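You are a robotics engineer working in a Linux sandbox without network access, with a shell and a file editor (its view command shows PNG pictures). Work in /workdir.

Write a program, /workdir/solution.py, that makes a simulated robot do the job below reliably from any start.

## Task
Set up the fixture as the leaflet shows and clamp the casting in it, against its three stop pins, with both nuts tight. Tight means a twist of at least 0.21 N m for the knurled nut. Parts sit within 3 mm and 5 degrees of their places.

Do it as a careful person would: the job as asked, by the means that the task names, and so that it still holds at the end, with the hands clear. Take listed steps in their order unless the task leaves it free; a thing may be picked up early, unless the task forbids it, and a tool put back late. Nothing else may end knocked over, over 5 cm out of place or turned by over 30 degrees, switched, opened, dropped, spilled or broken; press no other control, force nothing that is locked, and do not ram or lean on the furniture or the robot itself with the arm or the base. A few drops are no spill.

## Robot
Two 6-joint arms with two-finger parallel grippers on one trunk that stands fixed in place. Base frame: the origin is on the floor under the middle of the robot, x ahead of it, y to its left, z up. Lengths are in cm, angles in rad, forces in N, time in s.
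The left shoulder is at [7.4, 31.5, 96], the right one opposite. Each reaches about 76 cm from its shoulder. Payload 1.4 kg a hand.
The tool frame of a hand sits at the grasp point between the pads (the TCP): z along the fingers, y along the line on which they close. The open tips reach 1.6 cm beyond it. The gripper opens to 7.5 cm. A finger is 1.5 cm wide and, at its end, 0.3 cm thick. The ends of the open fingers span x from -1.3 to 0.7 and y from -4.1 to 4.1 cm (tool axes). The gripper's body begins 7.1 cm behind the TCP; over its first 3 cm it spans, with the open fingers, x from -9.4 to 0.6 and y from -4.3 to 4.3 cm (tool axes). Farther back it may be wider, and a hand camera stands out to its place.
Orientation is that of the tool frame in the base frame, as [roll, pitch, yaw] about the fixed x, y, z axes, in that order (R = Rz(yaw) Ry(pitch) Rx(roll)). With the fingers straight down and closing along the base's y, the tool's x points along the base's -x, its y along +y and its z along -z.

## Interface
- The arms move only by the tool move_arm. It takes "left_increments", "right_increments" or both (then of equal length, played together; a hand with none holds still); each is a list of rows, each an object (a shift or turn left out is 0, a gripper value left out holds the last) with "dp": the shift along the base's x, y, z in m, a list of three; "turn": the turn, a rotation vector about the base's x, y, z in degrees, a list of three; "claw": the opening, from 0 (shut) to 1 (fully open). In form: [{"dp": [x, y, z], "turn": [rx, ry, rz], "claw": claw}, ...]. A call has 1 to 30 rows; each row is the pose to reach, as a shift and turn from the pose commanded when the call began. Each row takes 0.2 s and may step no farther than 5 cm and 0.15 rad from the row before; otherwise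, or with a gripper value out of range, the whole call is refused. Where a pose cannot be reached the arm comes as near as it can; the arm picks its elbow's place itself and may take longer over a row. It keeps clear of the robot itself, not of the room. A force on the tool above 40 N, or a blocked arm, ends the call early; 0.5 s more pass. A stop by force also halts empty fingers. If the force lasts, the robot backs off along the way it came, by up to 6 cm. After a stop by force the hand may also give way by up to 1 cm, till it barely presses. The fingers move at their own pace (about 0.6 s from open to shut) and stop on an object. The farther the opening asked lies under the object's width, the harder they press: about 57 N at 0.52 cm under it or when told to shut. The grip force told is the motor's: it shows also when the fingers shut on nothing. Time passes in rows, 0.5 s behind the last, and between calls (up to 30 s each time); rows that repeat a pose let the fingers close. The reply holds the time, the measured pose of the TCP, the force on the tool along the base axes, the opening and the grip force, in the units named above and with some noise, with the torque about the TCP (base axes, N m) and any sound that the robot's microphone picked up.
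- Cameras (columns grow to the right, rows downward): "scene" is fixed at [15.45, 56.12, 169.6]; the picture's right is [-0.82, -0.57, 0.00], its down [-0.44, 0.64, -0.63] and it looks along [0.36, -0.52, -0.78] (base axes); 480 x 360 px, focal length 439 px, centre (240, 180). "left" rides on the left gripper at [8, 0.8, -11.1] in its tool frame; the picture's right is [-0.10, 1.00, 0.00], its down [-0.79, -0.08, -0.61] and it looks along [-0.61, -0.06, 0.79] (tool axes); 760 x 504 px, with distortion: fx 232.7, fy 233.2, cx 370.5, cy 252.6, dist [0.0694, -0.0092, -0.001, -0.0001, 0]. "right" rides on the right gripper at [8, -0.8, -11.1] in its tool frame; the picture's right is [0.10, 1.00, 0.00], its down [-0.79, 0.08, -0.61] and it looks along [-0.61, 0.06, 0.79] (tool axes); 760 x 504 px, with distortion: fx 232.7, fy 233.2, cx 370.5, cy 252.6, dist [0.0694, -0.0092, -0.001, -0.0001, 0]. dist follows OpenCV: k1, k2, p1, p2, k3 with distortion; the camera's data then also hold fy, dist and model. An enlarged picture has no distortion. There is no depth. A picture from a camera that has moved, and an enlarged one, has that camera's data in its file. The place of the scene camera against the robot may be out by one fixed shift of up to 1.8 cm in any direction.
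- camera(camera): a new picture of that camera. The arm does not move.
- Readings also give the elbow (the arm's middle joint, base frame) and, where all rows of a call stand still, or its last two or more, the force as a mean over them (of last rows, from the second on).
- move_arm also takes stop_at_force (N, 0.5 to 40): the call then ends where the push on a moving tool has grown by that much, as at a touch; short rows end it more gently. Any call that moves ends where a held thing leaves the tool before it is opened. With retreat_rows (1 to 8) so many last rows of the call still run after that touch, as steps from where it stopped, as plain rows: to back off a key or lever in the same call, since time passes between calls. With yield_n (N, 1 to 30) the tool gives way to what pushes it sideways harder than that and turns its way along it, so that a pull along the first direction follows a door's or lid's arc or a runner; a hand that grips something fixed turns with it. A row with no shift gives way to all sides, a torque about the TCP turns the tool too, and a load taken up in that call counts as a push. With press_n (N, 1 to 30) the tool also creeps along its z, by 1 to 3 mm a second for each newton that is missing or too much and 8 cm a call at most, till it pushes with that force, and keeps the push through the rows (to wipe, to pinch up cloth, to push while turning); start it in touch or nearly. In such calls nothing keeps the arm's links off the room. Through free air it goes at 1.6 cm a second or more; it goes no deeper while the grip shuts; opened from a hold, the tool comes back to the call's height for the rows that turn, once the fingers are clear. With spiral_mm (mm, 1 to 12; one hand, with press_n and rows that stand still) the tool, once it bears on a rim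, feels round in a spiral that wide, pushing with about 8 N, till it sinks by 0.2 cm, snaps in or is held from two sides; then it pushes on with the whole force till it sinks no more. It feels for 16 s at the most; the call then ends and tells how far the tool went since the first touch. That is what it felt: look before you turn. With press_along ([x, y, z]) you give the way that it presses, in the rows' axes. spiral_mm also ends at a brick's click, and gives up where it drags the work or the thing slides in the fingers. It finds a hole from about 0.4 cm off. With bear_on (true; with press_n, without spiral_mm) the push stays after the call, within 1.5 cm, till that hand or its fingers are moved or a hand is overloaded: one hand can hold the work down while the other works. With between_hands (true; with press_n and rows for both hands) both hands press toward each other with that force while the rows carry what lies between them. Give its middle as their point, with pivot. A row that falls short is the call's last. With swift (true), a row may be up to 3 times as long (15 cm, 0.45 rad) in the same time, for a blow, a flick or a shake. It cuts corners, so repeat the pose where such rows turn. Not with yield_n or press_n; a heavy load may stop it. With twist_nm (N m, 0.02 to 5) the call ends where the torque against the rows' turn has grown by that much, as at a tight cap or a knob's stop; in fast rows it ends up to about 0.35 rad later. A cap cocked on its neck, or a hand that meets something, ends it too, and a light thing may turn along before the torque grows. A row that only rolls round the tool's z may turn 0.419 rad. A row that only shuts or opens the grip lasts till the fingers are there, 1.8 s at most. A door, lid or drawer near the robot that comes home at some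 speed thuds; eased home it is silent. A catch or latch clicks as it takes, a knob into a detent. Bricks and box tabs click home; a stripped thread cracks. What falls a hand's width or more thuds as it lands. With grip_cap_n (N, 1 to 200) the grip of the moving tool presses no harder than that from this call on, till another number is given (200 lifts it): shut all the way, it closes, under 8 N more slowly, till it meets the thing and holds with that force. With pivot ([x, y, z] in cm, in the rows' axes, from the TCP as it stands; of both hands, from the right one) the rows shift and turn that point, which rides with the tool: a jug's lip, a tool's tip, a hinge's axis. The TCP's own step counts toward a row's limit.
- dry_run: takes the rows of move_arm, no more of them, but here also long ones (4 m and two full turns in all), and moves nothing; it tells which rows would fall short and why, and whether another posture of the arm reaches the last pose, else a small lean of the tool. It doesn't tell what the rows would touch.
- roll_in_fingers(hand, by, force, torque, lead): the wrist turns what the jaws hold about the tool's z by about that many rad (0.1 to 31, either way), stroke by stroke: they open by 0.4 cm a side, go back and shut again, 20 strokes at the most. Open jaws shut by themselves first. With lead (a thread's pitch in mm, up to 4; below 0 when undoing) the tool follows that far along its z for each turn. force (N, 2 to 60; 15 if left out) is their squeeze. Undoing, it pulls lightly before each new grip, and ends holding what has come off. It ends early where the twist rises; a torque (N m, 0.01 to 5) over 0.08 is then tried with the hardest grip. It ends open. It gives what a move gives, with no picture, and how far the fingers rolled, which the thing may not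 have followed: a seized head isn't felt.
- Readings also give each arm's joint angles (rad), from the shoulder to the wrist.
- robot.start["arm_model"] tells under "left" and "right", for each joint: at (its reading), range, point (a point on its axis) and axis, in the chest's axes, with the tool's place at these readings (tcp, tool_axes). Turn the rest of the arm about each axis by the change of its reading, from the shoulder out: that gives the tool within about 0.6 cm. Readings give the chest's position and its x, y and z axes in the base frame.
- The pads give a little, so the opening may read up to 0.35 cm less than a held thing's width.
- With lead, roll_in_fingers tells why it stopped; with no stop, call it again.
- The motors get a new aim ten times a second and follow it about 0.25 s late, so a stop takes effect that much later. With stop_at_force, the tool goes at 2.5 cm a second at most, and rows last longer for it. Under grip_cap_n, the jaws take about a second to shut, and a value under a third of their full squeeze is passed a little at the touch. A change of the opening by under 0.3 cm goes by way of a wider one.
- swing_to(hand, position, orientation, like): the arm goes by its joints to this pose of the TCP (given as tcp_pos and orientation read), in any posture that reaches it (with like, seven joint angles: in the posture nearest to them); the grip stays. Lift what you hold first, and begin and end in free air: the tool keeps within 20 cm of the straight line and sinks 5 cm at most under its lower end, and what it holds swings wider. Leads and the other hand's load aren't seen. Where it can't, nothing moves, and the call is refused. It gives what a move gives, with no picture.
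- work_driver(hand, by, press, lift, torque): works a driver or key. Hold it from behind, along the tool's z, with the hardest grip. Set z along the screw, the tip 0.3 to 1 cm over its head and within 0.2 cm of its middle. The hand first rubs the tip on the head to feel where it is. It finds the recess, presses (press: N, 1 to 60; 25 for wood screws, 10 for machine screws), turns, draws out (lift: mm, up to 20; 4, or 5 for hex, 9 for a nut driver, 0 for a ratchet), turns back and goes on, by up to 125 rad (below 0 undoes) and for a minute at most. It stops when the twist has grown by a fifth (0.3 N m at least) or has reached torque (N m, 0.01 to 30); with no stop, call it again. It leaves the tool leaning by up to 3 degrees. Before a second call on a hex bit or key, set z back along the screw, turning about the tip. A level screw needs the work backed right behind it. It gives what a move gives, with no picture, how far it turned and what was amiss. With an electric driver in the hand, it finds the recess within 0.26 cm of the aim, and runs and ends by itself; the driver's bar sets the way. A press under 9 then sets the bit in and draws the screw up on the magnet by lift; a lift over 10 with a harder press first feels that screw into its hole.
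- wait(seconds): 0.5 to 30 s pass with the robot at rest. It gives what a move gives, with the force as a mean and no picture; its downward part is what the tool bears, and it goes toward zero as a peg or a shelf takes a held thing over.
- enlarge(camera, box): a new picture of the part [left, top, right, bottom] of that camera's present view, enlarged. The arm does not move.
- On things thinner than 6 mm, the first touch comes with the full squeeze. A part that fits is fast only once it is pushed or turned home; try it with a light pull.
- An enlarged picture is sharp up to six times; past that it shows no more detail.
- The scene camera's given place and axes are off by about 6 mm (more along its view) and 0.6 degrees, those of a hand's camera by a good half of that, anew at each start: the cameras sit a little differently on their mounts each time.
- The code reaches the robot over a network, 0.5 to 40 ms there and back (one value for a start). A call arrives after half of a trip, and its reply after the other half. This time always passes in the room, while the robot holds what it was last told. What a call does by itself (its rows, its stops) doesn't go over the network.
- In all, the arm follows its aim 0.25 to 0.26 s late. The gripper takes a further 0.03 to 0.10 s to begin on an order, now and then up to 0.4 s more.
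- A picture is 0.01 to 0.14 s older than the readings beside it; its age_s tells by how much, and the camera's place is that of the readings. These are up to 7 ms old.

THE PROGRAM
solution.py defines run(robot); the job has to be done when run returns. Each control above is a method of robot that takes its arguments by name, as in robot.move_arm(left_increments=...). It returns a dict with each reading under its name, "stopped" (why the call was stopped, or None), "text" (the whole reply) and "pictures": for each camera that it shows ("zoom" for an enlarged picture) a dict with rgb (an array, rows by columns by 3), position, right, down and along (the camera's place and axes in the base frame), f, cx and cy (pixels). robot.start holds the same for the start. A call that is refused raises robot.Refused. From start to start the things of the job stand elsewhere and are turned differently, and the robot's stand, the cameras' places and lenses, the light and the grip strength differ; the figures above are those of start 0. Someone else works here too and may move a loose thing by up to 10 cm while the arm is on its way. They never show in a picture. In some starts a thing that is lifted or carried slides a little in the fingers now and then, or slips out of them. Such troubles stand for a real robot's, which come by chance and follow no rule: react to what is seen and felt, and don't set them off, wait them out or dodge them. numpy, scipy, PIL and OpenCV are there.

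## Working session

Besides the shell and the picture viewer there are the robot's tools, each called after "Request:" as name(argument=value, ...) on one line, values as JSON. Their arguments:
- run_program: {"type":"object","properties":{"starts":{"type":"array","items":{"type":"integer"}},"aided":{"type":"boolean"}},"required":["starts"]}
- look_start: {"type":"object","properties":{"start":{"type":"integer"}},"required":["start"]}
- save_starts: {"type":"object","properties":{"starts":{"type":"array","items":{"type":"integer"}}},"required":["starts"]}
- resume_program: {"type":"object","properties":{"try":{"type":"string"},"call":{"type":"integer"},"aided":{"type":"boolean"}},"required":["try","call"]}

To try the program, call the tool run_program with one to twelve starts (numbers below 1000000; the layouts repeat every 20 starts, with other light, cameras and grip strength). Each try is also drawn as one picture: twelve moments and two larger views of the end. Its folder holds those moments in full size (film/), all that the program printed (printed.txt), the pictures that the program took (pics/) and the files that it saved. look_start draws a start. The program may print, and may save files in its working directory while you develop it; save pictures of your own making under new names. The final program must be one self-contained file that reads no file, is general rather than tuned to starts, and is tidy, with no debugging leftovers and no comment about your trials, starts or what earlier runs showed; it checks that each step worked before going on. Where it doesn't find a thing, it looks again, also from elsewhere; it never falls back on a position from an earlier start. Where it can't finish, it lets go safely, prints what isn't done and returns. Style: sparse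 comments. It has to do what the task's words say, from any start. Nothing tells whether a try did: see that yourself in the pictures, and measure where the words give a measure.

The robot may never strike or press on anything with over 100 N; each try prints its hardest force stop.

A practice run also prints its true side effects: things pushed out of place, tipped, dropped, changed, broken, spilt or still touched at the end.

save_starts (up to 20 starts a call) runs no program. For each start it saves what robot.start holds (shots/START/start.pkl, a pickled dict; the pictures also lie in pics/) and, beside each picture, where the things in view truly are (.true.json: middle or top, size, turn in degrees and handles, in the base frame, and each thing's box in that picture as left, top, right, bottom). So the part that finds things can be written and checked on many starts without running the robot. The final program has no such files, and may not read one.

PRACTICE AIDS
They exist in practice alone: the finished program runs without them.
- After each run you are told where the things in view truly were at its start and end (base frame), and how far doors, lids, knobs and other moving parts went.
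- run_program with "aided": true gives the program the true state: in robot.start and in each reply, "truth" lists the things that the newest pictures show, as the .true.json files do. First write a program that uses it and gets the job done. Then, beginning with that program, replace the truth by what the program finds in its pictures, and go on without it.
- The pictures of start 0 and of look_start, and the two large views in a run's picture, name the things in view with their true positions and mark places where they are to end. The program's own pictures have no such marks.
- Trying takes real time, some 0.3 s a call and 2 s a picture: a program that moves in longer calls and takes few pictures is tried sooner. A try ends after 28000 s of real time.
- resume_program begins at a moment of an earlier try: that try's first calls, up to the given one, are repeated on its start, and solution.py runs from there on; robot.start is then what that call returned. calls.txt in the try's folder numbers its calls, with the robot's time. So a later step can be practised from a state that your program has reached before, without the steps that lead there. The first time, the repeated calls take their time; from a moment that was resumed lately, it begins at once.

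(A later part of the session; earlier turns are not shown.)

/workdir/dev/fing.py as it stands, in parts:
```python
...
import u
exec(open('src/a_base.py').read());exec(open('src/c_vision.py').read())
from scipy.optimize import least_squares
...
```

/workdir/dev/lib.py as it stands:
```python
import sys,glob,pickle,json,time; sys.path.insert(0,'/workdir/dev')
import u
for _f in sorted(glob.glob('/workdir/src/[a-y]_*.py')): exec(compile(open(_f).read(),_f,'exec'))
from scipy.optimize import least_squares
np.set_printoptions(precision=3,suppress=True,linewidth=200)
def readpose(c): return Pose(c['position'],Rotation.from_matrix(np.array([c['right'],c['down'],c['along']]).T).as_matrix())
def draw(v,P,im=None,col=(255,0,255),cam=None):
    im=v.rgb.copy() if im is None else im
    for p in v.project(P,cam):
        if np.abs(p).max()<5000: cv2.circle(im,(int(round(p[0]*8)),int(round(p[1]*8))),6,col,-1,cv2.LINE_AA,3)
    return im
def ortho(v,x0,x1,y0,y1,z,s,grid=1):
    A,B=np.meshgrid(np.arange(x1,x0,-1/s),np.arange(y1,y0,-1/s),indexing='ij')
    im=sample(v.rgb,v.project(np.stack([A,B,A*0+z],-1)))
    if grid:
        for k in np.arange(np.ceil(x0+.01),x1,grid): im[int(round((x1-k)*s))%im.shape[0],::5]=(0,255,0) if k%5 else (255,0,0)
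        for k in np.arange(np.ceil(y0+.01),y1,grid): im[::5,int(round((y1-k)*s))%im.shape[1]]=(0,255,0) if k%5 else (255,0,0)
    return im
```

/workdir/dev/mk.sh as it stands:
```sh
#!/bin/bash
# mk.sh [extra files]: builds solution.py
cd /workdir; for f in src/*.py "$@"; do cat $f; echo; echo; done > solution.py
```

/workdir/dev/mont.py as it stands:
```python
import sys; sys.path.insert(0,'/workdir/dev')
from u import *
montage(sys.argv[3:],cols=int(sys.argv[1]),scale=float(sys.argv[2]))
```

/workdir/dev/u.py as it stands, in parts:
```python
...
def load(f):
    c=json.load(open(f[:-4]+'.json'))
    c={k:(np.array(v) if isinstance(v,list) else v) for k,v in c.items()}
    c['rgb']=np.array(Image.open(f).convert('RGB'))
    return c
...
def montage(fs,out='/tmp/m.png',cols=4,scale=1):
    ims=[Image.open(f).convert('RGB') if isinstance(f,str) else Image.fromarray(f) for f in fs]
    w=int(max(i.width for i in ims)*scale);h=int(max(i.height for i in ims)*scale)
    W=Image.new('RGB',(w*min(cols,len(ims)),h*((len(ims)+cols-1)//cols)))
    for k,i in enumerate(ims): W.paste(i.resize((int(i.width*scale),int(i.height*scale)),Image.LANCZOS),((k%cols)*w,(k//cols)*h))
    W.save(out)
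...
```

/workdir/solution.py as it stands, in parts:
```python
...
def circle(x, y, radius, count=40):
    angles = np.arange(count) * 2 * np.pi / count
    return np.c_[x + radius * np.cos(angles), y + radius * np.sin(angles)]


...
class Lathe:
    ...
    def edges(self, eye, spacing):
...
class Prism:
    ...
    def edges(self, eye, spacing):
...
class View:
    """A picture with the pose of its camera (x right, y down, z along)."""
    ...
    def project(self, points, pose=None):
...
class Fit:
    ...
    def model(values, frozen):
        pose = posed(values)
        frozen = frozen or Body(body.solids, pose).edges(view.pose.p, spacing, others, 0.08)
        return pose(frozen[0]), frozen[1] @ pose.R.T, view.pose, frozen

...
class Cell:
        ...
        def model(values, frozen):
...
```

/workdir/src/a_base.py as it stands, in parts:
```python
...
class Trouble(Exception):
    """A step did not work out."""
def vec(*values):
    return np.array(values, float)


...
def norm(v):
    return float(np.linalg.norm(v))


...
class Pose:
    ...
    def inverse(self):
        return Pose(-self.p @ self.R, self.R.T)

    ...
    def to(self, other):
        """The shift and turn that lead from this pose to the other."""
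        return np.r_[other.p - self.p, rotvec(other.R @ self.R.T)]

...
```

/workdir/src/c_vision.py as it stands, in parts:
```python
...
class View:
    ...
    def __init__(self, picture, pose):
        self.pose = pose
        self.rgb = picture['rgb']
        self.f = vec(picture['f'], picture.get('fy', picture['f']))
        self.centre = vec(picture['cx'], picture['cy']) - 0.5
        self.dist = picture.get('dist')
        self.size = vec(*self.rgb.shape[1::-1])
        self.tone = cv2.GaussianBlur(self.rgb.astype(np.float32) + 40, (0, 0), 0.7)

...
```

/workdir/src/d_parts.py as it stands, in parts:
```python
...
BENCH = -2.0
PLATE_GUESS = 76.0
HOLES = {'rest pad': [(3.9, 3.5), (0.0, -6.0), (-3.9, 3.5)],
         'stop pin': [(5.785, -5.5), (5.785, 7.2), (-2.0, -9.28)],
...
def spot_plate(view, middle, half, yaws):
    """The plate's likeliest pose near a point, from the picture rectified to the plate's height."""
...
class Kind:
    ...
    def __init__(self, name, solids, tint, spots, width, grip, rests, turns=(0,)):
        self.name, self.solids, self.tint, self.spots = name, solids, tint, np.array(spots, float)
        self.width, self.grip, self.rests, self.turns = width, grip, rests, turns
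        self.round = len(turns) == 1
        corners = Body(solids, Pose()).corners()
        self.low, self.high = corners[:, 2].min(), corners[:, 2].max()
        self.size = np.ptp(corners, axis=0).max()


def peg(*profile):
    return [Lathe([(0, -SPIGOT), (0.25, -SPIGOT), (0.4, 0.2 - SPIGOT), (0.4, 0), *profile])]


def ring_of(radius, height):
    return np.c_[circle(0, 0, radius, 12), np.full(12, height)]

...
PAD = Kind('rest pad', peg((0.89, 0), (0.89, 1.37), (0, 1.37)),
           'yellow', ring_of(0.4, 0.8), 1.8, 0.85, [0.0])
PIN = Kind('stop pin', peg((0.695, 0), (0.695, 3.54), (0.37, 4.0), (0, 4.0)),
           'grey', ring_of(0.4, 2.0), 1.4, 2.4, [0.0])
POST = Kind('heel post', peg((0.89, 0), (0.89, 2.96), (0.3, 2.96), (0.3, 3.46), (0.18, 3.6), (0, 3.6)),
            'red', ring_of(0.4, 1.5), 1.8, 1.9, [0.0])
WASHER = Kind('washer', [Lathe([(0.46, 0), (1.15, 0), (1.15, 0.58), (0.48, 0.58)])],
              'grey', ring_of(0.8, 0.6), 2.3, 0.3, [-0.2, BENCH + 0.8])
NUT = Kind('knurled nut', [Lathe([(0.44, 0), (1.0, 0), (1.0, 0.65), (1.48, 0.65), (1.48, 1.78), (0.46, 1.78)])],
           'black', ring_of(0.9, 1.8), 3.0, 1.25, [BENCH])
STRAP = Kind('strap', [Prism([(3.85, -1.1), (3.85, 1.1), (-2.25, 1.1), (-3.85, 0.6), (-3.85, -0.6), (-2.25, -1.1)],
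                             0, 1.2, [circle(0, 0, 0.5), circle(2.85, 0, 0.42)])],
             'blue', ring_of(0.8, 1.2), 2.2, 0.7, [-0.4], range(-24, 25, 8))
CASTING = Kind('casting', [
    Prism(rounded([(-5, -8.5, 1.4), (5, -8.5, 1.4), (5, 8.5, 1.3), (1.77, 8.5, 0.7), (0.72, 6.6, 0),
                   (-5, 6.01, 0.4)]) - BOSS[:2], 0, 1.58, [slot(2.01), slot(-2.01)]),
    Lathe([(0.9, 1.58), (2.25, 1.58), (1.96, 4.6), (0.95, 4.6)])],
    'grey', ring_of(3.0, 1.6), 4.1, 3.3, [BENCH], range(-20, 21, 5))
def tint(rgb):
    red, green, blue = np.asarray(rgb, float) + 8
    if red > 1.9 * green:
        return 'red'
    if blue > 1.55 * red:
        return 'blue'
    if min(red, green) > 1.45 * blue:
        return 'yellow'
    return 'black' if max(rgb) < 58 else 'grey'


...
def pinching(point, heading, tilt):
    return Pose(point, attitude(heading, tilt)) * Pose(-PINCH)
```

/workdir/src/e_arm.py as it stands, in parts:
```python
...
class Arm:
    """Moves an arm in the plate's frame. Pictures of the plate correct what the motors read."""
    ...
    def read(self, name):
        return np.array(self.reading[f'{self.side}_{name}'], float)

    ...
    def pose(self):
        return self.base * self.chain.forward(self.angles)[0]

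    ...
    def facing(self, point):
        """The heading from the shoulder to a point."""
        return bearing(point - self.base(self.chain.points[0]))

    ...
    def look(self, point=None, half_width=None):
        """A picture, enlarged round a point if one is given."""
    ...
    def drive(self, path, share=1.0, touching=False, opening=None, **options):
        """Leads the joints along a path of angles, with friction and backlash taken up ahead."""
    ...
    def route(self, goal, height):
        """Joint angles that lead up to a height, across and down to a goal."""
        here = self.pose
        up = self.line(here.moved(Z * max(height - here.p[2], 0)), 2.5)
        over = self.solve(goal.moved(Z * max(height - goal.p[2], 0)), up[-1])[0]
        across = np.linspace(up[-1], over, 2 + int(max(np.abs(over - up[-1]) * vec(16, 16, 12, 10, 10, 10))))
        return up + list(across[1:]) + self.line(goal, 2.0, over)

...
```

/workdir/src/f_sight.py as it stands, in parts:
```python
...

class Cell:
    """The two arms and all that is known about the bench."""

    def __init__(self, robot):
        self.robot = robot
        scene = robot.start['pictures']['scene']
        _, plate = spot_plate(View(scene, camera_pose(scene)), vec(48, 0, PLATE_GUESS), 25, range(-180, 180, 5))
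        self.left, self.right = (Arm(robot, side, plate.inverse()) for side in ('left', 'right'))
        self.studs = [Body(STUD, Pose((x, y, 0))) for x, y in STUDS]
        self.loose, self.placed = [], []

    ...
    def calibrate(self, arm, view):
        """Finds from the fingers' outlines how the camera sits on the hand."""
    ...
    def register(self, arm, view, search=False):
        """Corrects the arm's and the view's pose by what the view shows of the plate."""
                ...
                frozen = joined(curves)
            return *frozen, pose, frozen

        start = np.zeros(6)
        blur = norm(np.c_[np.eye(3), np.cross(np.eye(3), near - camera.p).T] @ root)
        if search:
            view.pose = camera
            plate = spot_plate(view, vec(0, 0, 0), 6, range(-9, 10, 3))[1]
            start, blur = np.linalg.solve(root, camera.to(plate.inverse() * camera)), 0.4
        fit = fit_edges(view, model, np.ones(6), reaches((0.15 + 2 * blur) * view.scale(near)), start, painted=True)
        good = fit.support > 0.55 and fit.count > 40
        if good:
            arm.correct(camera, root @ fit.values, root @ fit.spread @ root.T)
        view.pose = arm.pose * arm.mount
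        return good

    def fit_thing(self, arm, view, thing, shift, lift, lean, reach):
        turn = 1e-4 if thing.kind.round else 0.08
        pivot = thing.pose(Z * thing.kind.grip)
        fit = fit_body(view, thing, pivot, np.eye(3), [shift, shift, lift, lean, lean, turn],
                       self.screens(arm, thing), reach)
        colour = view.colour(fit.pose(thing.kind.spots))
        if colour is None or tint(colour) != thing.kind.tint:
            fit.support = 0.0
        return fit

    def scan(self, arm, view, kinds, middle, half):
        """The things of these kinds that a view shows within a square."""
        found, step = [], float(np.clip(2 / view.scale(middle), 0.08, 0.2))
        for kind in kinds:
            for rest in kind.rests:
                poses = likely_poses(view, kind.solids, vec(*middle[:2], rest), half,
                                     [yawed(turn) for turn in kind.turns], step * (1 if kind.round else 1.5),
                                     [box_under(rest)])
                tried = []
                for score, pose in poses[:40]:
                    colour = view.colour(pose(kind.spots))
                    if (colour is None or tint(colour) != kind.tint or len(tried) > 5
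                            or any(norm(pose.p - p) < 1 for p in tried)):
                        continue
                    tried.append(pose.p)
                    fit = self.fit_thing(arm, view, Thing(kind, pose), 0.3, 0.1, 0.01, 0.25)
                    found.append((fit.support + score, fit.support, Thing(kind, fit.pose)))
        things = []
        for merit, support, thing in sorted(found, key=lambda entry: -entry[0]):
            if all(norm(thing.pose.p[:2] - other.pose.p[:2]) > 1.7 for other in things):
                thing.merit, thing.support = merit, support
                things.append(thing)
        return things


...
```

View /tmp/m.png

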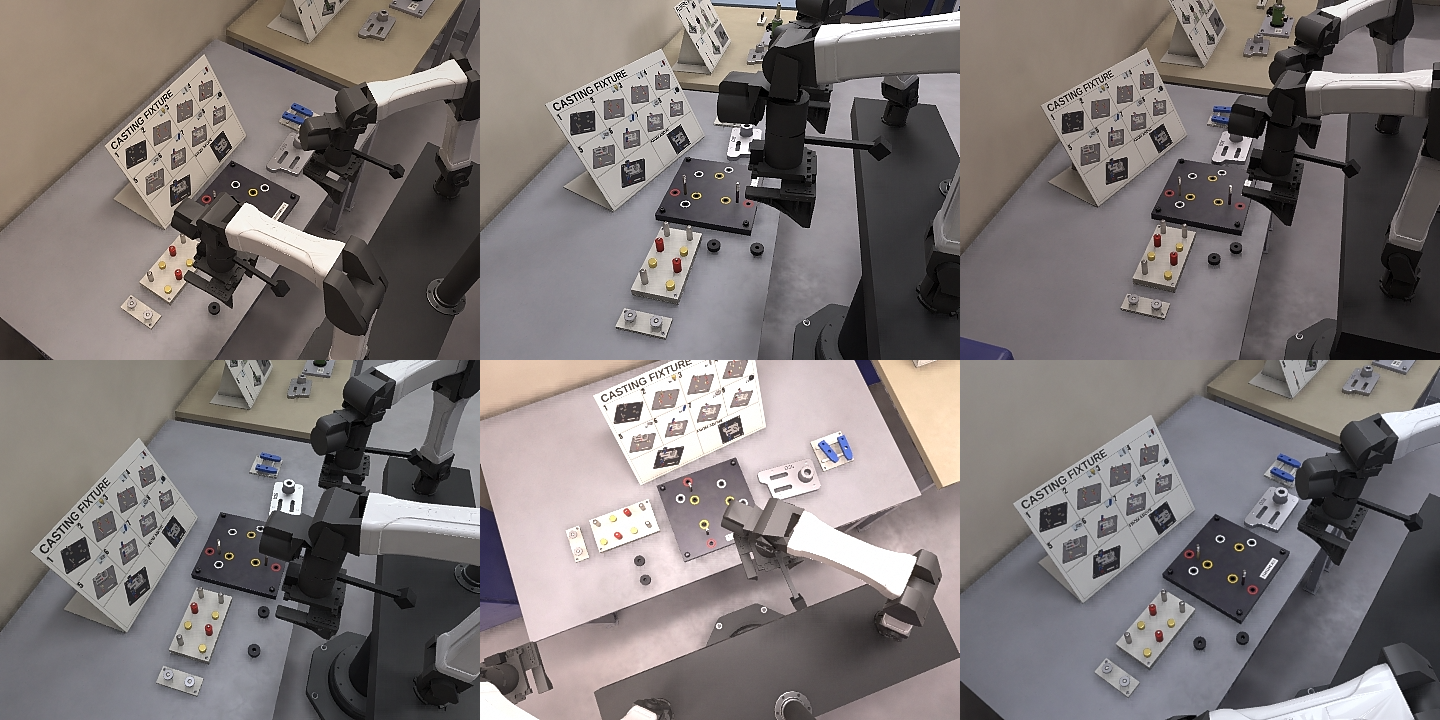

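```bash
cd /workdir; python - <<'E'
s=open('src/f_sight.py').read()
a=s.index("        scene = robot.start");b=s.index("        self.studs")
s=s[:a]+'''        self.left, self.right = (Arm(robot, side, Pose(-WORKPLACE)) for side in ('left', 'right'))
'''+s[b:]
s=s.replace('''class Cell:''','''WORKPLACE = vec(48, 0, 76)
VIEWPOINTS = [(42, 27, 96), (44, 14, 94), (40, 38, 94), (49, 22, 93), (35, 20, 96)]


class Cell:''')
s=s.replace('''    def fit_thing(''','''    def take_viewpoint(self, arm, number):
        point = arm.base(vec(1, arm.sign, 1) * VIEWPOINTS[number % len(VIEWPOINTS)])
        arm.drive(arm.route(pinching(point, arm.facing(point), 15), point[2] - 3))

    def find_plate(self, arm):
        calibrated = False
        for number in range(len(VIEWPOINTS)):
            self.take_viewpoint(arm, number)
            calibrated = calibrated or self.calibrate(arm, arm.look(arm.pose(0.5 * Z), 6.5))
            view = arm.look()
            score, plate = spot_plate(view, arm.base(WORKPLACE) * vec(1, 1, 0), 18, range(-180, 180, 5))
            if score > 0.3 and calibrated:
                arm.base = plate.inverse() * arm.base
                if self.register(arm, view, search=True):
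                    return
        raise Trouble(f'the {arm.side} hand does not find the plate')

    def fit_thing(''')
s=s.replace('''        colour = view.colour(fit.pose(thing.kind.spots))
        if colour is None or tint(colour) != thing.kind.tint:
''','''        if not thing.kind.shows_in(view, fit.pose):
''')
s=s.replace('''                    colour = view.colour(pose(kind.spots))
                    if (colour is None or tint(colour) != kind.tint or len(tried) > 5
                            or any(norm(pose.p - p) < 1 for p in tried)):
''','''                    if len(tried) > 5 or any(norm(pose.p - p) < 1 for p in tried) or not kind.shows_in(view, pose):
''')
open('src/f_sight.py','w').write(s)
s=open('src/d_parts.py').read()
s=s.replace("PLATE_GUESS = 76.0\n","")
s=s.replace('''        self.size = np.ptp(corners, axis=0).max()
''','''        self.size = np.ptp(corners, axis=0).max()

    def shows_in(self, view, pose):
        """Whether the picture has this kind's colour where the pose puts it."""
        colour = view.colour(pose(self.spots))
        if colour is None or self.tint == 'black':
            return colour is not None and tint(colour) == 'grey' and colour.mean() < 0.6 * view.bright
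        return tint(colour) == self.tint
''')
s=s.replace("    return 'black' if max(rgb) < 58 else 'grey'","    return 'grey'")
open('src/d_parts.py','w').write(s)
s=open('src/c_vision.py').read()
s=s.replace("        self.tone = cv2","        self.bright = np.percentile(self.rgb[::4, ::4], 90)\n        self.tone = cv2")
open('src/c_vision.py','w').write(s)
E
cat > dev/x1.py <<'E'
import pickle,time
np.set_printoptions(precision=2,suppress=True,linewidth=200)
D=vec(1,1,1,57.3,57.3,57.3)
def run(robot):
    c=Cell(robot);out=[]
    for arm in (c.right,c.left): c.take_viewpoint(arm,0)
    for arm in (c.right,c.left):
        m=arm.mount;c.find_plate(arm);print(arm.side,arm.base.p,np.degrees(arm.errors[:6]),m.to(arm.mount)*D)
        c.take_viewpoint(arm,0);v=arm.look();p0=arm.pose;print('reg',c.register(arm,v),p0.to(arm.pose)*D)
        v=arm.look(vec(-2,29*arm.sign,-1),21)
        out.append((arm.side,arm.pose.p,arm.pose.R,v.pose.p,v.pose.R))
    pickle.dump(out,open('x.pkl','wb'))
E
dev/mk.sh dev/x1.py
```

```text
(no output)
```

Request:
run_program(starts=[0,4,5,9,11,12])

```text
start 0: the program ran to its end; ended at 22 s after 16 calls; force stops 0; side effects: none; picture: runs/008_start0/film.png
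truly, at the start (base frame, cm): rest pad middle [53.3, 31.7, 76.0], turned -90.0 degrees; rest pad middle [53.3, 22.7, 76.0], turned -90.0 degrees; rest pad middle [58.7, 27.2, 76.0], turned -90.0 degrees; stop pin middle [58.7, 31.7, 77.3], turned -90.0 degrees; stop pin middle [58.8, 18.3, 77.3], turned -90.0 degrees; stop pin middle [53.3, 18.3, 77.3], turned -90.0 degrees; heel post middle [53.3, 27.2, 77.1], turned -90.0 degrees; heel post middle [58.7, 22.8, 77.1], turned -90.0 degrees; master casting middle [46.4, -25.6, 76.3], turned -85.0 degrees; strap clamp middle [56.1, -38.3, 76.2], turned -96.0 degrees; thick washer middle [53.4, 39.5, 76.1], turned -90.0 degrees; strap clamp middle [55.5, -43.6, 76.2], turned -93.0 degrees; thick washer middle [58.6, 39.5, 76.1], turned -90.0 degrees; knurled nut middle [44.8, 31.2, 74.9], turned -106.0 degrees; knurled nut middle [40.6, 16.6, 74.9], turned -86.0 degrees
truly, at the end (base frame, cm): rest pad middle [53.3, 31.7, 76.0], turned -90.0 degrees; rest pad middle [53.3, 22.7, 76.0], turned -90.0 degrees; rest pad middle [58.7, 27.2, 76.0], turned -90.0 degrees; stop pin middle [58.7, 31.7, 77.3], turned -90.0 degrees; stop pin middle [58.8, 18.3, 77.3], turned -90.0 degrees; stop pin middle [53.3, 18.3, 77.3], turned -90.0 degrees; heel post middle [53.3, 27.2, 77.1], turned -90.0 degrees; heel post middle [58.7, 22.8, 77.1], turned -90.0 degrees; master casting middle [46.4, -25.6, 76.3], turned -85.0 degrees; strap clamp middle [56.1, -38.3, 76.2], turned -96.0 degrees; thick washer middle [53.4, 39.5, 76.1], turned -90.0 degrees; strap clamp middle [55.5, -43.6, 76.2], turned -93.0 degrees; thick washer middle [58.6, 39.5, 76.1], turned -90.0 degrees; knurled nut middle [44.8, 31.2, 74.9], turned -106.0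 degrees; knurled nut middle [40.6, 16.6, 74.9], turned -86.0 degrees
right [-53.08  -0.53 -75.86] [ 0.07 -0.04 -0.04 -0.17  1.43 -0.75] [-0.25  0.11  0.17  0.07 -0.12 -0.08]
reg True [-0.   -0.01 -0.01 -0.02  0.03  0.05]
left [-52.71  -0.35 -77.09] [ 0.05 -0.11 -0.09 -1.74 -0.85 -1.15] [ 0.11  0.46 -0.36 -0.31  0.06  0.03]
reg True [-0.35 -0.16  0.29 -0.89 -0.15 -0.13]

start 4: the program ran to its end; ended at 24 s after 18 calls; force stops 0; side effects: none; picture: runs/008_start4/film.png
truly, at the start (base frame, cm): rest pad middle [53.3, 31.7, 76.0], turned -90.0 degrees; rest pad middle [53.3, 22.7, 76.0], turned -90.0 degrees; rest pad middle [58.7, 27.2, 76.0], turned -90.0 degrees; stop pin middle [58.7, 31.7, 77.3], turned -90.0 degrees; stop pin middle [58.8, 18.3, 77.3], turned -90.0 degrees; stop pin middle [53.3, 18.3, 77.3], turned -90.0 degrees; heel post middle [53.3, 27.2, 77.1], turned -90.0 degrees; heel post middle [58.7, 22.8, 77.1], turned -90.0 degrees; master casting middle [49.8, -25.1, 76.3], turned -87.0 degrees; strap clamp middle [56.8, -38.1, 76.2], turned -85.0 degrees; thick washer middle [53.4, 39.5, 76.1], turned -90.0 degrees; strap clamp middle [56.4, -42.9, 76.2], turned -91.0 degrees; thick washer middle [58.6, 39.5, 76.1], turned -90.0 degrees; knurled nut middle [41.1, 28.8, 74.9], turned -95.0 degrees; knurled nut middle [41.6, 16.9, 74.9], turned -125.0 degrees
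truly, at the end (base frame, cm): rest pad middle [53.3, 31.7, 76.0], turned -90.0 degrees; rest pad middle [53.3, 22.7, 76.0], turned -90.0 degrees; rest pad middle [58.7, 27.2, 76.0], turned -90.0 degrees; stop pin middle [58.7, 31.7, 77.3], turned -90.0 degrees; stop pin middle [58.8, 18.3, 77.3], turned -90.0 degrees; stop pin middle [53.3, 18.3, 77.3], turned -90.0 degrees; heel post middle [53.3, 27.2, 77.1], turned -90.0 degrees; heel post middle [58.7, 22.8, 77.1], turned -90.0 degrees; master casting middle [49.8, -25.1, 76.3], turned -87.0 degrees; strap clamp middle [56.8, -38.1, 76.2], turned -85.0 degrees; thick washer middle [53.4, 39.5, 76.1], turned -90.0 degrees; strap clamp middle [56.4, -42.9, 76.2], turned -91.0 degrees; thick washer middle [58.6, 39.5, 76.1], turned -90.0 degrees; knurled nut middle [41.1, 28.8, 74.9], turned -95.0 degrees; knurled nut middle [41.6, 16.9, 74.9], turned -125.0 degrees; leaflet middle [75.8, -3.4, 87.3], turned -90.0 degrees
right [-51.94   0.87 -77.12] [ 0.05 -0.3  -0.18 -2.48 -1.49 -1.1 ] [-0.05 -0.04 -0.14  0.1  -0.23 -0.07]
reg True [-0.4  -0.28  0.24  0.27 -0.52  0.1 ]
left [-51.79  -0.81 -76.74] [-0.02 -0.07 -0.04 -0.94 -0.85  1.14] [-0.1   0.38 -0.36 -0.31 -0.07  0.08]
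reg True [ 0.01  0.1   0.12 -0.35 -0.21  0.6 ]

start 5: the program crashed; ended at 30 s after 23 calls; force stops 0; side effects: none; picture: runs/008_start5/film.png
truly, at the start (base frame, cm): rest pad middle [53.3, 31.7, 76.0], turned -90.0 degrees; rest pad middle [53.3, 22.7, 76.0], turned -90.0 degrees; rest pad middle [58.7, 27.2, 76.0], turned -90.0 degrees; stop pin middle [58.7, 31.7, 77.3], turned -90.0 degrees; stop pin middle [58.8, 18.3, 77.3], turned -90.0 degrees; stop pin middle [53.3, 18.3, 77.3], turned -90.0 degrees; heel post middle [53.3, 27.2, 77.1], turned -90.0 degrees; heel post middle [58.7, 22.8, 77.1], turned -90.0 degrees; master casting middle [53.0, -24.9, 76.3], turned -93.0 degrees; strap clamp middle [55.6, -38.3, 76.2], turned -86.0 degrees; thick washer middle [53.4, 39.5, 76.1], turned -90.0 degrees; strap clamp middle [56.7, -42.9, 76.2], turned -88.0 degrees; thick washer middle [60.5, 39.1, 75.1], turned -92.0 degrees; knurled nut middle [44.7, 25.3, 74.9], turned -64.0 degrees; knurled nut middle [46.5, 18.8, 74.9], turned -99.0 degrees
truly, at the end (base frame, cm): rest pad middle [53.3, 31.7, 76.0], turned -90.0 degrees; rest pad middle [53.3, 22.7, 76.0], turned -90.0 degrees; rest pad middle [58.7, 27.2, 76.0], turned -90.0 degrees; stop pin middle [58.7, 31.7, 77.3], turned -90.0 degrees; stop pin middle [58.8, 18.3, 77.3], turned -90.0 degrees; stop pin middle [53.3, 18.3, 77.3], turned -90.0 degrees; heel post middle [53.3, 27.2, 77.1], turned -90.0 degrees; heel post middle [58.7, 22.8, 77.1], turned -90.0 degrees; master casting middle [53.0, -24.9, 76.3], turned -93.0 degrees; strap clamp middle [55.6, -38.3, 76.2], turned -86.0 degrees; thick washer middle [53.4, 39.5, 76.1], turned -90.0 degrees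; strap clamp middle [56.7, -42.9, 76.2], turned -88.0 degrees; thick washer middle [60.5, 39.1, 75.1], turned -92.0 degrees; knurled nut middle [44.7, 25.3, 74.9], turned -64.0 degrees; knurled nut middle [46.5, 18.8, 74.9], turned -99.0 degrees
right [-51.75   1.   -75.43] [-0.08 -0.11 -0.04  0.22 -1.64 -0.19] [ 0.53 -0.24 -0.15 -0.11  0.26  0.18]
reg True [ 0.03 -0.09 -0.1   0.22  0.05  0.2 ]
Traceback (most recent call last):
  File "solution.py", line 998, in run
    m=arm.mount;c.find_plate(arm);print(arm.side,arm.base.p,np.degrees(arm.errors[:6]),m.to(arm.mount)*D)
                ~~~~~~~~~~~~^^^^^
  File "solution.py", line 953, in find_plate
    raise Trouble(f'the {arm.side} hand does not find the plate')
<run_path>.Trouble: the left hand does not find the plate

start 9: the program ran to its end; ended at 35 s after 22 calls; force stops 0; side effects: none; picture: runs/008_start9/film.png
truly, at the start (base frame, cm): rest pad middle [53.3, 31.7, 76.0], turned -90.0 degrees; rest pad middle [53.3, 22.7, 76.0], turned -90.0 degrees; rest pad middle [58.7, 27.2, 76.0], turned -90.0 degrees; stop pin middle [58.7, 31.7, 77.3], turned -90.0 degrees; stop pin middle [58.8, 18.3, 77.3], turned -90.0 degrees; stop pin middle [53.3, 18.3, 77.3], turned -90.0 degrees; heel post middle [53.3, 27.2, 77.1], turned -90.0 degrees; heel post middle [58.7, 22.8, 77.1], turned -90.0 degrees; master casting middle [56.7, -23.3, 76.3], turned -95.0 degrees; strap clamp middle [56.8, -39.7, 76.2], turned -90.0 degrees; thick washer middle [50.6, 39.9, 74.9], turned -89.0 degrees; strap clamp middle [56.0, -43.5, 76.2], turned -90.0 degrees; thick washer middle [56.5, 39.8, 75.1], turned -94.0 degrees; knurled nut middle [43.2, 31.5, 74.9], turned -101.0 degrees; knurled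 nut middle [44.9, 19.9, 74.9], turned -95.0 degrees
truly, at the end (base frame, cm): rest pad middle [53.3, 31.7, 76.0], turned -90.0 degrees; rest pad middle [53.3, 22.7, 76.0], turned -90.0 degrees; rest pad middle [58.7, 27.2, 76.0], turned -90.0 degrees; stop pin middle [58.7, 31.7, 77.3], turned -90.0 degrees; stop pin middle [58.8, 18.3, 77.3], turned -90.0 degrees; stop pin middle [53.3, 18.3, 77.3], turned -90.0 degrees; heel post middle [53.3, 27.2, 77.1], turned -90.0 degrees; heel post middle [58.7, 22.8, 77.1], turned -90.0 degrees; master casting middle [56.7, -23.3, 76.3], turned -95.0 degrees; strap clamp middle [56.8, -39.7, 76.2], turned -90.0 degrees; thick washer middle [50.6, 39.9, 74.9], turned -89.0 degrees; strap clamp middle [56.0, -43.5, 76.2], turned -90.0 degrees; thick washer middle [56.5, 39.8, 75.1], turned -94.0 degrees; knurled nut middle [43.2, 31.5, 74.9], turned -101.0 degrees; knurled nut middle [44.9, 19.9, 74.9], turned -95.0 degrees
right [-53.27  -2.79 -76.79] [ 0.1  -0.31 -0.18 -2.18  1.07 -0.26] [-0.23  0.01  0.27 -0.09 -0.14  0.09]
reg False [0. 0. 0. 0. 0. 0.]
left [-51.65  -0.35 -76.48] [ 0.08 -0.29 -0.17 -1.76  0.03 -1.11] [ 0.36 -0.05  0.01  0.34  0.08 -0.14]
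reg True [-0.16  0.08  0.2   0.19 -0.22  0.31]

start 11: the program ran to its end; ended at 33 s after 22 calls; force stops 0; side effects: none; picture: runs/008_start11/film.png
truly, at the start (base frame, cm): rest pad middle [53.3, 31.7, 76.0], turned -90.0 degrees; rest pad middle [53.3, 22.7, 76.0], turned -90.0 degrees; rest pad middle [58.7, 27.2, 76.0], turned -90.0 degrees; stop pin middle [58.7, 31.7, 77.3], turned -90.0 degrees; stop pin middle [58.8, 18.3, 77.3], turned -90.0 degrees; stop pin middle [53.3, 18.3, 77.3], turned -90.0 degrees; heel post middle [53.3, 27.2, 77.1], turned -90.0 degrees; heel post middle [58.7, 22.8, 77.1], turned -90.0 degrees; master casting middle [49.6, -23.1, 76.3], turned -90.0 degrees; strap clamp middle [55.8, -36.8, 76.2], turned -94.0 degrees; thick washer middle [53.4, 39.5, 76.1], turned -90.0 degrees; strap clamp middle [56.8, -43.6, 76.2], turned -81.0 degrees; thick washer middle [58.6, 39.5, 76.1], turned -90.0 degrees; knurled nut middle [40.4, 18.0, 74.9], turned -92.0 degrees; knurled nut middle [44.6, 22.9, 74.9], turned -99.0 degrees
truly, at the end (base frame, cm): rest pad middle [53.3, 31.7, 76.0], turned -90.0 degrees; rest pad middle [53.3, 22.7, 76.0], turned -90.0 degrees; rest pad middle [58.7, 27.2, 76.0], turned -90.0 degrees; stop pin middle [58.7, 31.7, 77.3], turned -90.0 degrees; stop pin middle [58.8, 18.3, 77.3], turned -90.0 degrees; stop pin middle [53.3, 18.3, 77.3], turned -90.0 degrees; heel post middle [53.3, 27.2, 77.1], turned -90.0 degrees; heel post middle [58.7, 22.8, 77.1], turned -90.0 degrees; master casting middle [49.6, -23.1, 76.3], turned -90.0 degrees; strap clamp middle [55.8, -36.8, 76.2], turned -94.0 degrees; thick washer middle [53.4, 39.5, 76.1], turned -90.0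 degrees; strap clamp middle [56.8, -43.6, 76.2], turned -81.0 degrees; thick washer middle [58.6, 39.5, 76.1], turned -90.0 degrees; knurled nut middle [40.4, 18.0, 74.9], turned -92.0 degrees; knurled nut middle [44.6, 22.9, 74.9], turned -99.0 degrees
right [-52.31   1.13 -76.75] [ 0.07 -0.42 -0.25 -2.7  -1.24 -0.85] [-0.11  0.14  0.26  0.27 -0.01 -0.2 ]
reg True [-0.53 -0.33  0.33  0.18 -0.77 -0.05]
left [-52.65  -0.11 -76.32] [ 0.09 -0.2  -0.12 -1.22  0.87 -0.87] [-0.16 -0.08 -0.11  0.06 -0.06  0.01]
reg True [-0.09 -0.03  0.14  0.1  -0.12  0.1 ]

start 12: the program ran to its end; ended at 22 s after 16 calls; force stops 0; side effects: none; picture: runs/008_start12/film.png
truly, at the start (base frame, cm): rest pad middle [53.3, 31.7, 76.0], turned -90.0 degrees; rest pad middle [53.3, 22.7, 76.0], turned -90.0 degrees; rest pad middle [58.7, 27.2, 76.0], turned -90.0 degrees; stop pin middle [58.7, 31.7, 77.3], turned -90.0 degrees; stop pin middle [58.8, 18.3, 77.3], turned -90.0 degrees; stop pin middle [53.3, 18.3, 77.3], turned -90.0 degrees; heel post middle [53.3, 27.2, 77.1], turned -90.0 degrees; heel post middle [58.7, 22.8, 77.1], turned -90.0 degrees; master casting middle [51.9, -24.6, 76.3], turned -95.0 degrees; strap clamp middle [55.6, -38.8, 76.2], turned -74.0 degrees; thick washer middle [53.4, 39.5, 76.1], turned -90.0 degrees; strap clamp middle [55.0, -43.9, 76.2], turned -92.0 degrees; thick washer middle [58.6, 39.5, 76.1], turned -90.0 degrees; knurled nut middle [39.1, 24.4, 74.9], turned -79.0 degrees; knurled nut middle [44.8, 24.3, 74.9], turned -68.0 degrees
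truly, at the end (base frame, cm): rest pad middle [53.3, 31.7, 76.0], turned -90.0 degrees; rest pad middle [53.3, 22.7, 76.0], turned -90.0 degrees; rest pad middle [58.7, 27.2, 76.0], turned -90.0 degrees; stop pin middle [58.7, 31.7, 77.3], turned -90.0 degrees; stop pin middle [58.8, 18.3, 77.3], turned -90.0 degrees; stop pin middle [53.3, 18.3, 77.3], turned -90.0 degrees; heel post middle [53.3, 27.2, 77.1], turned -90.0 degrees; heel post middle [58.7, 22.8, 77.1], turned -90.0 degrees; master casting middle [51.9, -24.6, 76.3], turned -95.0 degrees; strap clamp middle [55.6, -38.8, 76.2], turned -74.0 degrees; thick washer middle [53.4, 39.5, 76.1], turned -90.0 degrees; strap clamp middle [55.0, -43.9, 76.2], turned -92.0 degrees; thick washer middle [58.6, 39.5, 76.1], turned -90.0 degrees; knurled nut middle [39.1, 24.4, 74.9], turned -79.0 degrees; knurled nut middle [44.8, 24.3, 74.9], turned -68.0 degrees; leaflet middle [77.9, -3.1, 87.3], turned -84.0 degrees
right [-51.     2.62 -76.23] [-0.02  0.41  0.23  1.59 -1.33 -0.97] [ 0.22  0.26 -0.   -0.13  0.08 -0.08]
reg True [ 0.29 -0.03  0.29  0.79 -0.03 -0.09]
left [-52.31  -0.01 -76.15] [ 0.02 -0.05  0.01 -0.07  1.07  1.16] [-0.34  0.22  0.56 -0.1   0.04 -0.06]
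reg True [-0.   -0.    0.03  0.06 -0.11  0.11]
```

```bash
cd /workdir; ls runs/008_start5/pics/*.png runs/008_start9/pics/*.png | xargs -n1 basename | tr '\n' ' '; python dev/mont.py 3 .66 runs/008_start5/pics/{010_zoom,011_left,013_zoom}.png $(ls runs/008_start9/pics/*.png | sed -n '4,5p;9,12p')
```

```text
000_left.png 000_right.png 000_scene.png 005_zoom.png 006_right.png 008_right.png 009_zoom.png 012_zoom.png 013_left.png 015_zoom.png 016_left.png 019_zoom.png 020_left.png 022_zoom.png 023_left.png 026_zoom.png 027_left.png 000_left.png 000_right.png 000_scene.png 005_zoom.png 006_right.png 009_right.png 011_right.png 012_zoom.png 015_zoom.png 016_left.png 018_left.png 021_left.png 023_left.png 026_left.png 027_zoom.png Traceback (most recent call last):
  File "/workdir/dev/mont.py", line 3, in <module>
    montage(sys.argv[3:],cols=int(sys.argv[1]),scale=float(sys.argv[2]))
    ~~~~~~~^^^^^^^^^^^^^^^^^^^^^^^^^^^^^^^^^^^^^^^^^^^^^^^^^^^^^^^^^^^^^
  File "/workdir/dev/u.py", line 17, in montage
    ims=[Image.open(f).convert('RGB') if isinstance(f,str) else Image.fromarray(f) for f in fs]
         ~~~~~~~~~~^^^
    fp = builtins.open(filename, "rb")
FileNotFoundError: [Errno 2] No such file or directory: 'runs/008_start5/pics/010_zoom.png'
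```

View /tmp/m.png

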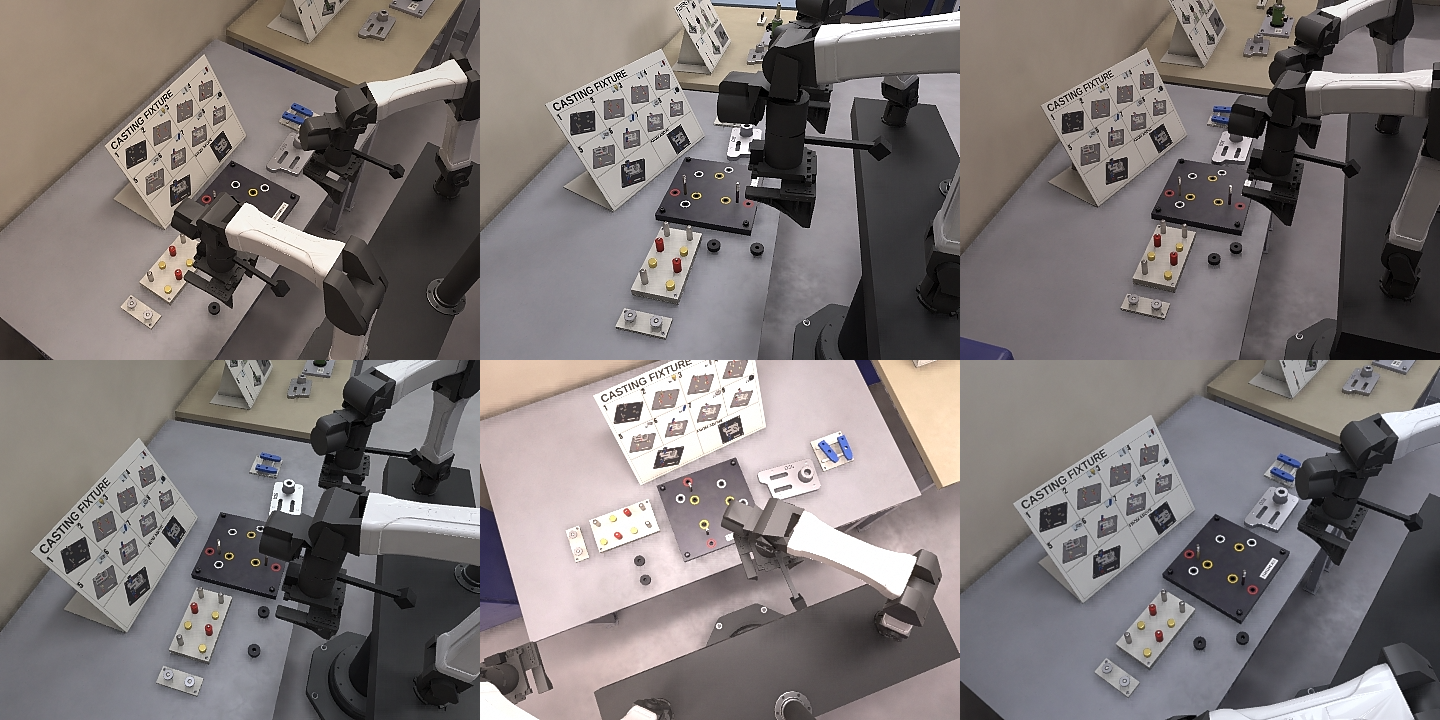

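```bash
cd /workdir; cat > dev/h.py <<'E'
import pickle,time,os,sys,traceback
np.set_printoptions(precision=2,suppress=True,linewidth=250)
D=vec(1,1,1,57.3,57.3,57.3)
class DBG: n=0;log=[];f=None;dir='.';draw=True;truth={};k=0
def dbg(*a):
    if DBG.f is None: DBG.f=open(DBG.dir+'/dbg.txt','w')
    print('%03d'%DBG.n,*[round(float(x),2) if isinstance(x,(float,np.floating)) else x for x in a],file=DBG.f,flush=True)
class Logged:
    def __init__(s,r): s.r=r;s.start=r.start;s.Refused=getattr(r,'Refused',Exception)
    def __getattr__(s,name):
        def call(**k):
            r=getattr(s.r,name)(**k);DBG.n+=1
            DBG.log.append((name,k,{a:({c:{x:y for x,y in p.items() if x!='rgb'} for c,p in b.items()} if a=='pictures' else b) for a,b in r.items()}))
            if r.get('stopped'): dbg('STOPPED',r['stopped'])
            t=r.get('text','')
            for w in ('reach','sound','heard','clear of','thud','click'):
                if w in t: dbg('TEXT',[l for l in t.split('\n') if w in l][0][:260]);break
            return r
        return call
def _draw(view,pts,tag,col=(255,0,255)):
    if not DBG.draw: return
    if getattr(view,'im',None) is None: view.im=view.rgb.copy();view.n=DBG.n
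    for p in view.project(pts):
        if np.abs(p).max()<5000: cv2.circle(view.im,(int(round(p[0]*8)),int(round(p[1]*8))),6,col,-1,cv2.LINE_AA,3)
    cv2.imwrite(DBG.dir+'/o_%03d.jpg'%view.n,view.im[...,::-1],[1,88])
_fe=fit_edges
def fit_edges(view,model,*a,**k):
    f=_fe(view,model,*a,**k);DBG.fit=f;DBG.model=model;return f
def _last(view,col):
    P,_,c,_=DBG.model(DBG.fit.values,None);p=view.pose;view.pose=c;_draw(view,P,'',col);view.pose=p
def hook(cls,name):
    def deco(g):
        f=getattr(cls,name,None)
        if f: setattr(cls,name,lambda *a,**k:g(f,*a,**k))
    return deco
@hook(Cell,'register')
def _(f,c,arm,view,*a,**k):
    p=arm.pose;r=f(c,arm,view,*a,**k);dbg(' reg',arm.side[0],r,DBG.fit.support,DBG.fit.count,p.to(arm.pose)*D);_last(view,(0,255,0));return r
@hook(Cell,'calibrate')
def _(f,c,arm,view,*a,**k):
    p=arm.mount;r=f(c,arm,view,*a,**k);dbg(' cal',arm.side[0],r,DBG.fit.support,DBG.fit.count,p.to(arm.mount)*D);_last(view,(0,255,255));return r
@hook(Cell,'scan')
def _(f,c,arm,view,*a,**k):
    t=time.time();r=f(c,arm,view,*a,**k);dbg(' scan',time.time()-t,'; '.join('%s %s %.0f s%.2f m%.2f'%(x.kind.name,x.pose.p,x.pose.yaw,x.support,x.merit) for x in r))
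    for x in r: _draw(view,x.pose(x.edges(view.pose.p,.15)[0]),'')
    return r
_run=run
def run(robot):
    try: _run(Logged(robot))
    finally: pickle.dump((({k:v for k,v in robot.start.items()}),DBG.log),open(DBG.dir+'/log.pkl','wb'))
E
cat > dev/replay.py <<'E'
# replay.py run_dir [solution]: feeds recorded replies to the current solution
import sys,pickle,glob,os,shutil,numpy as np
from PIL import Image
d=sys.argv[1];start,log=pickle.load(open(d+'/log.pkl','rb'))
class End(BaseException): pass
class R:
    Refused=type('Refused',(Exception,),{})
    def __init__(s): s.start=start;s.i=0
    def __getattr__(s,name):
        def call(**k):
            if name in('camera','enlarge'):
                while s.i<len(log) and log[s.i][0]=='move_arm' and os.environ.get('SKIP'): s.i+=1
            if s.i>=len(log) or log[s.i][0]!=name: print('replay ends at',s.i,name);raise End
            r=dict(log[s.i][2]);s.i+=1
            if r.get('pictures'): r['pictures']={c:dict(p,rgb=np.array(Image.open(f'{d}/pics/{s.i:03d}_{c}.png').convert('RGB'))) for c,p in r['pictures'].items()}
            return r
        return call
g={};exec(compile(open('/workdir/solution.py').read(),'solution.py','exec'),g)
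shutil.rmtree('/tmp/rp',ignore_errors=True);os.makedirs('/tmp/rp');g['DBG'].dir='/tmp/rp'
try: g['run'](R())
except End: pass
E
cat > /tmp/t.py <<'E'
exec(open('dev/lib.py').read())
def V(f): c=u.load(f); return View(c,readpose(c))
ims=[]
for f in ['008_start5/pics/012_zoom','008_start5/pics/013_left','008_start5/pics/016_left','008_start9/pics/006_right','008_start9/pics/016_left','008_start11/pics/006_right']:
    v=V('runs/'+f+'.png');ims.append(v.rgb)
    if 'zoom' not in f:
        v.pose=Pose((-48,0,-76))*v.pose;s,p=spot_plate(v,vec(0,0,0),18,range(-180,180,5));print(f,s,p.p,p.yaw)
u.montage(ims,cols=3,scale=.66)
E
python /tmp/t.py
```

```text
008_start5/pics/013_left 0.4417487680912018 [3.667 0.    0.   ] 0.0
008_start5/pics/016_left 0.39370614290237427 [-16. -10.   0.] -180.0
008_start9/pics/006_right 0.4323561191558838 [ 4.333 -2.     0.   ] -5.0
008_start9/pics/016_left 0.48405736684799194 [2.667 1.    0.   ] 0.0
008_start11/pics/006_right 0.3909768760204315 [ 2. -2.  0.] 0.0
```

View /tmp/m.png

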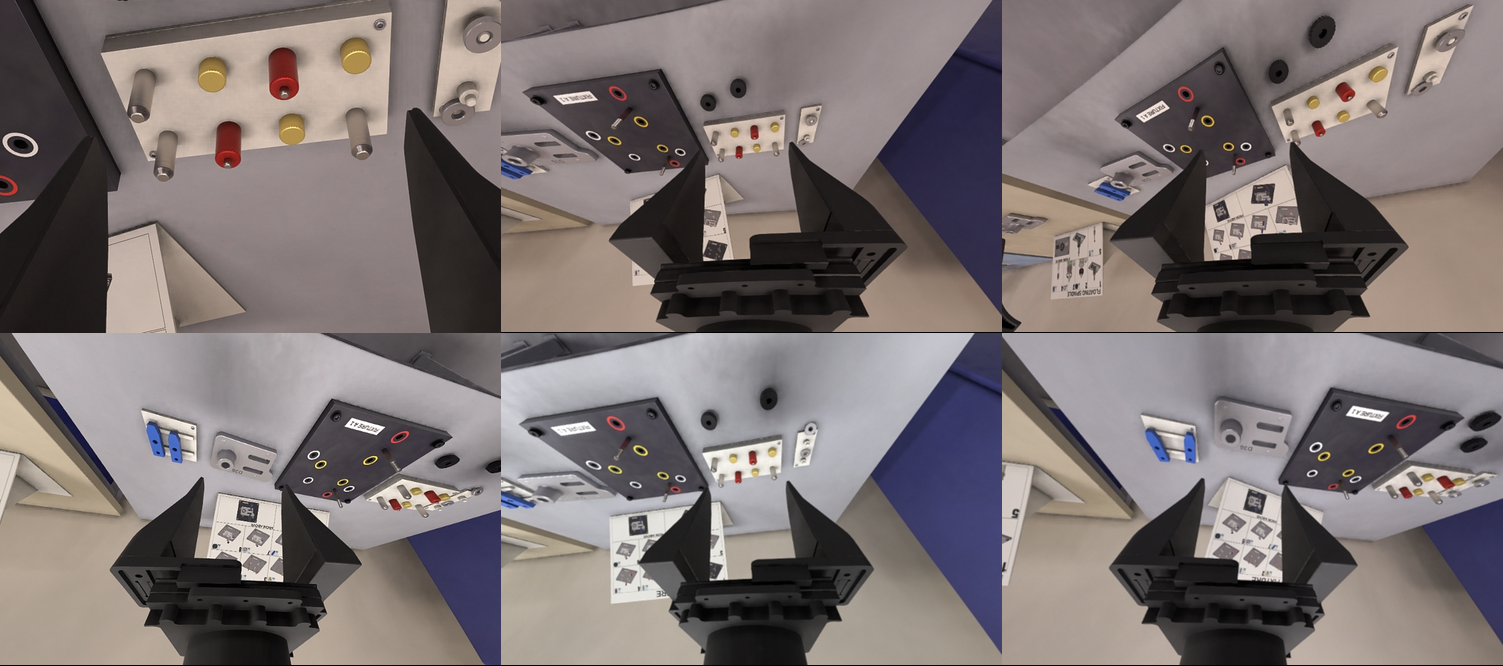

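```bash
cd /workdir; python - <<'E'
s=open('src/f_sight.py').read()
a=s.index("    def take_viewpoint");b=s.index("    def fit_thing")
s=s[:a]+'''    def take_viewpoint(self, arm, number):
        point = arm.base(vec(1, arm.sign, 1) * VIEWPOINTS[number % len(VIEWPOINTS)])
        arm.drive(arm.route(pinching(point, arm.facing(point), 15), point[2] - 3))

    def view_plate(self, arm, search=False):
        """Looks down on the plate."""
        point = vec(0, 0, 16)
        arm.drive(arm.route(pinching(point, arm.facing(point) / 2, 25), 15))
        view = arm.look(vec(0, 0, 0), 22)
        return view if self.register(arm, view, search) or self.register(arm, view, True) else None

    def find_plate(self, arm):
        calibrated, guess = False, arm.base
        for number in range(len(VIEWPOINTS)):
            arm.base = guess
            self.take_viewpoint(arm, number)
            calibrated = calibrated or self.calibrate(arm, arm.look(arm.pose(0.5 * Z), 6.5))
            score, plate = spot_plate(arm.look(), vec(0, 0, 0), 12, range(-180, 180, 5))
            arm.base = plate.inverse() * arm.base
            if score > 0.25 and calibrated and self.view_plate(arm, search=True):
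                return
        raise Trouble(f'the {arm.side} hand does not find the plate')

'''+s[b:]
s=s.replace("plate.inverse() * camera)), 0.4","plate.inverse() * camera)), 0.5")
open('src/f_sight.py','w').write(s)
E
cat > dev/x1.py <<'E'
def run(robot):
    c=Cell(robot);out=[]
    for arm in (c.right,c.left): c.take_viewpoint(arm,0)
    for arm,kinds in ((c.right,[CASTING,STRAP]),(c.left,[PAD,PIN,POST,WASHER,NUT])):
        c.find_plate(arm)
        c.take_viewpoint(arm,0);v=arm.look();c.register(arm,v)
        m=vec(-2,30*arm.sign,-1)
        v=arm.look(m,21);c.scan(arm,v,kinds,m,17)
E
dev/mk.sh dev/x1.py dev/h.py
```

```text
(no output)
```

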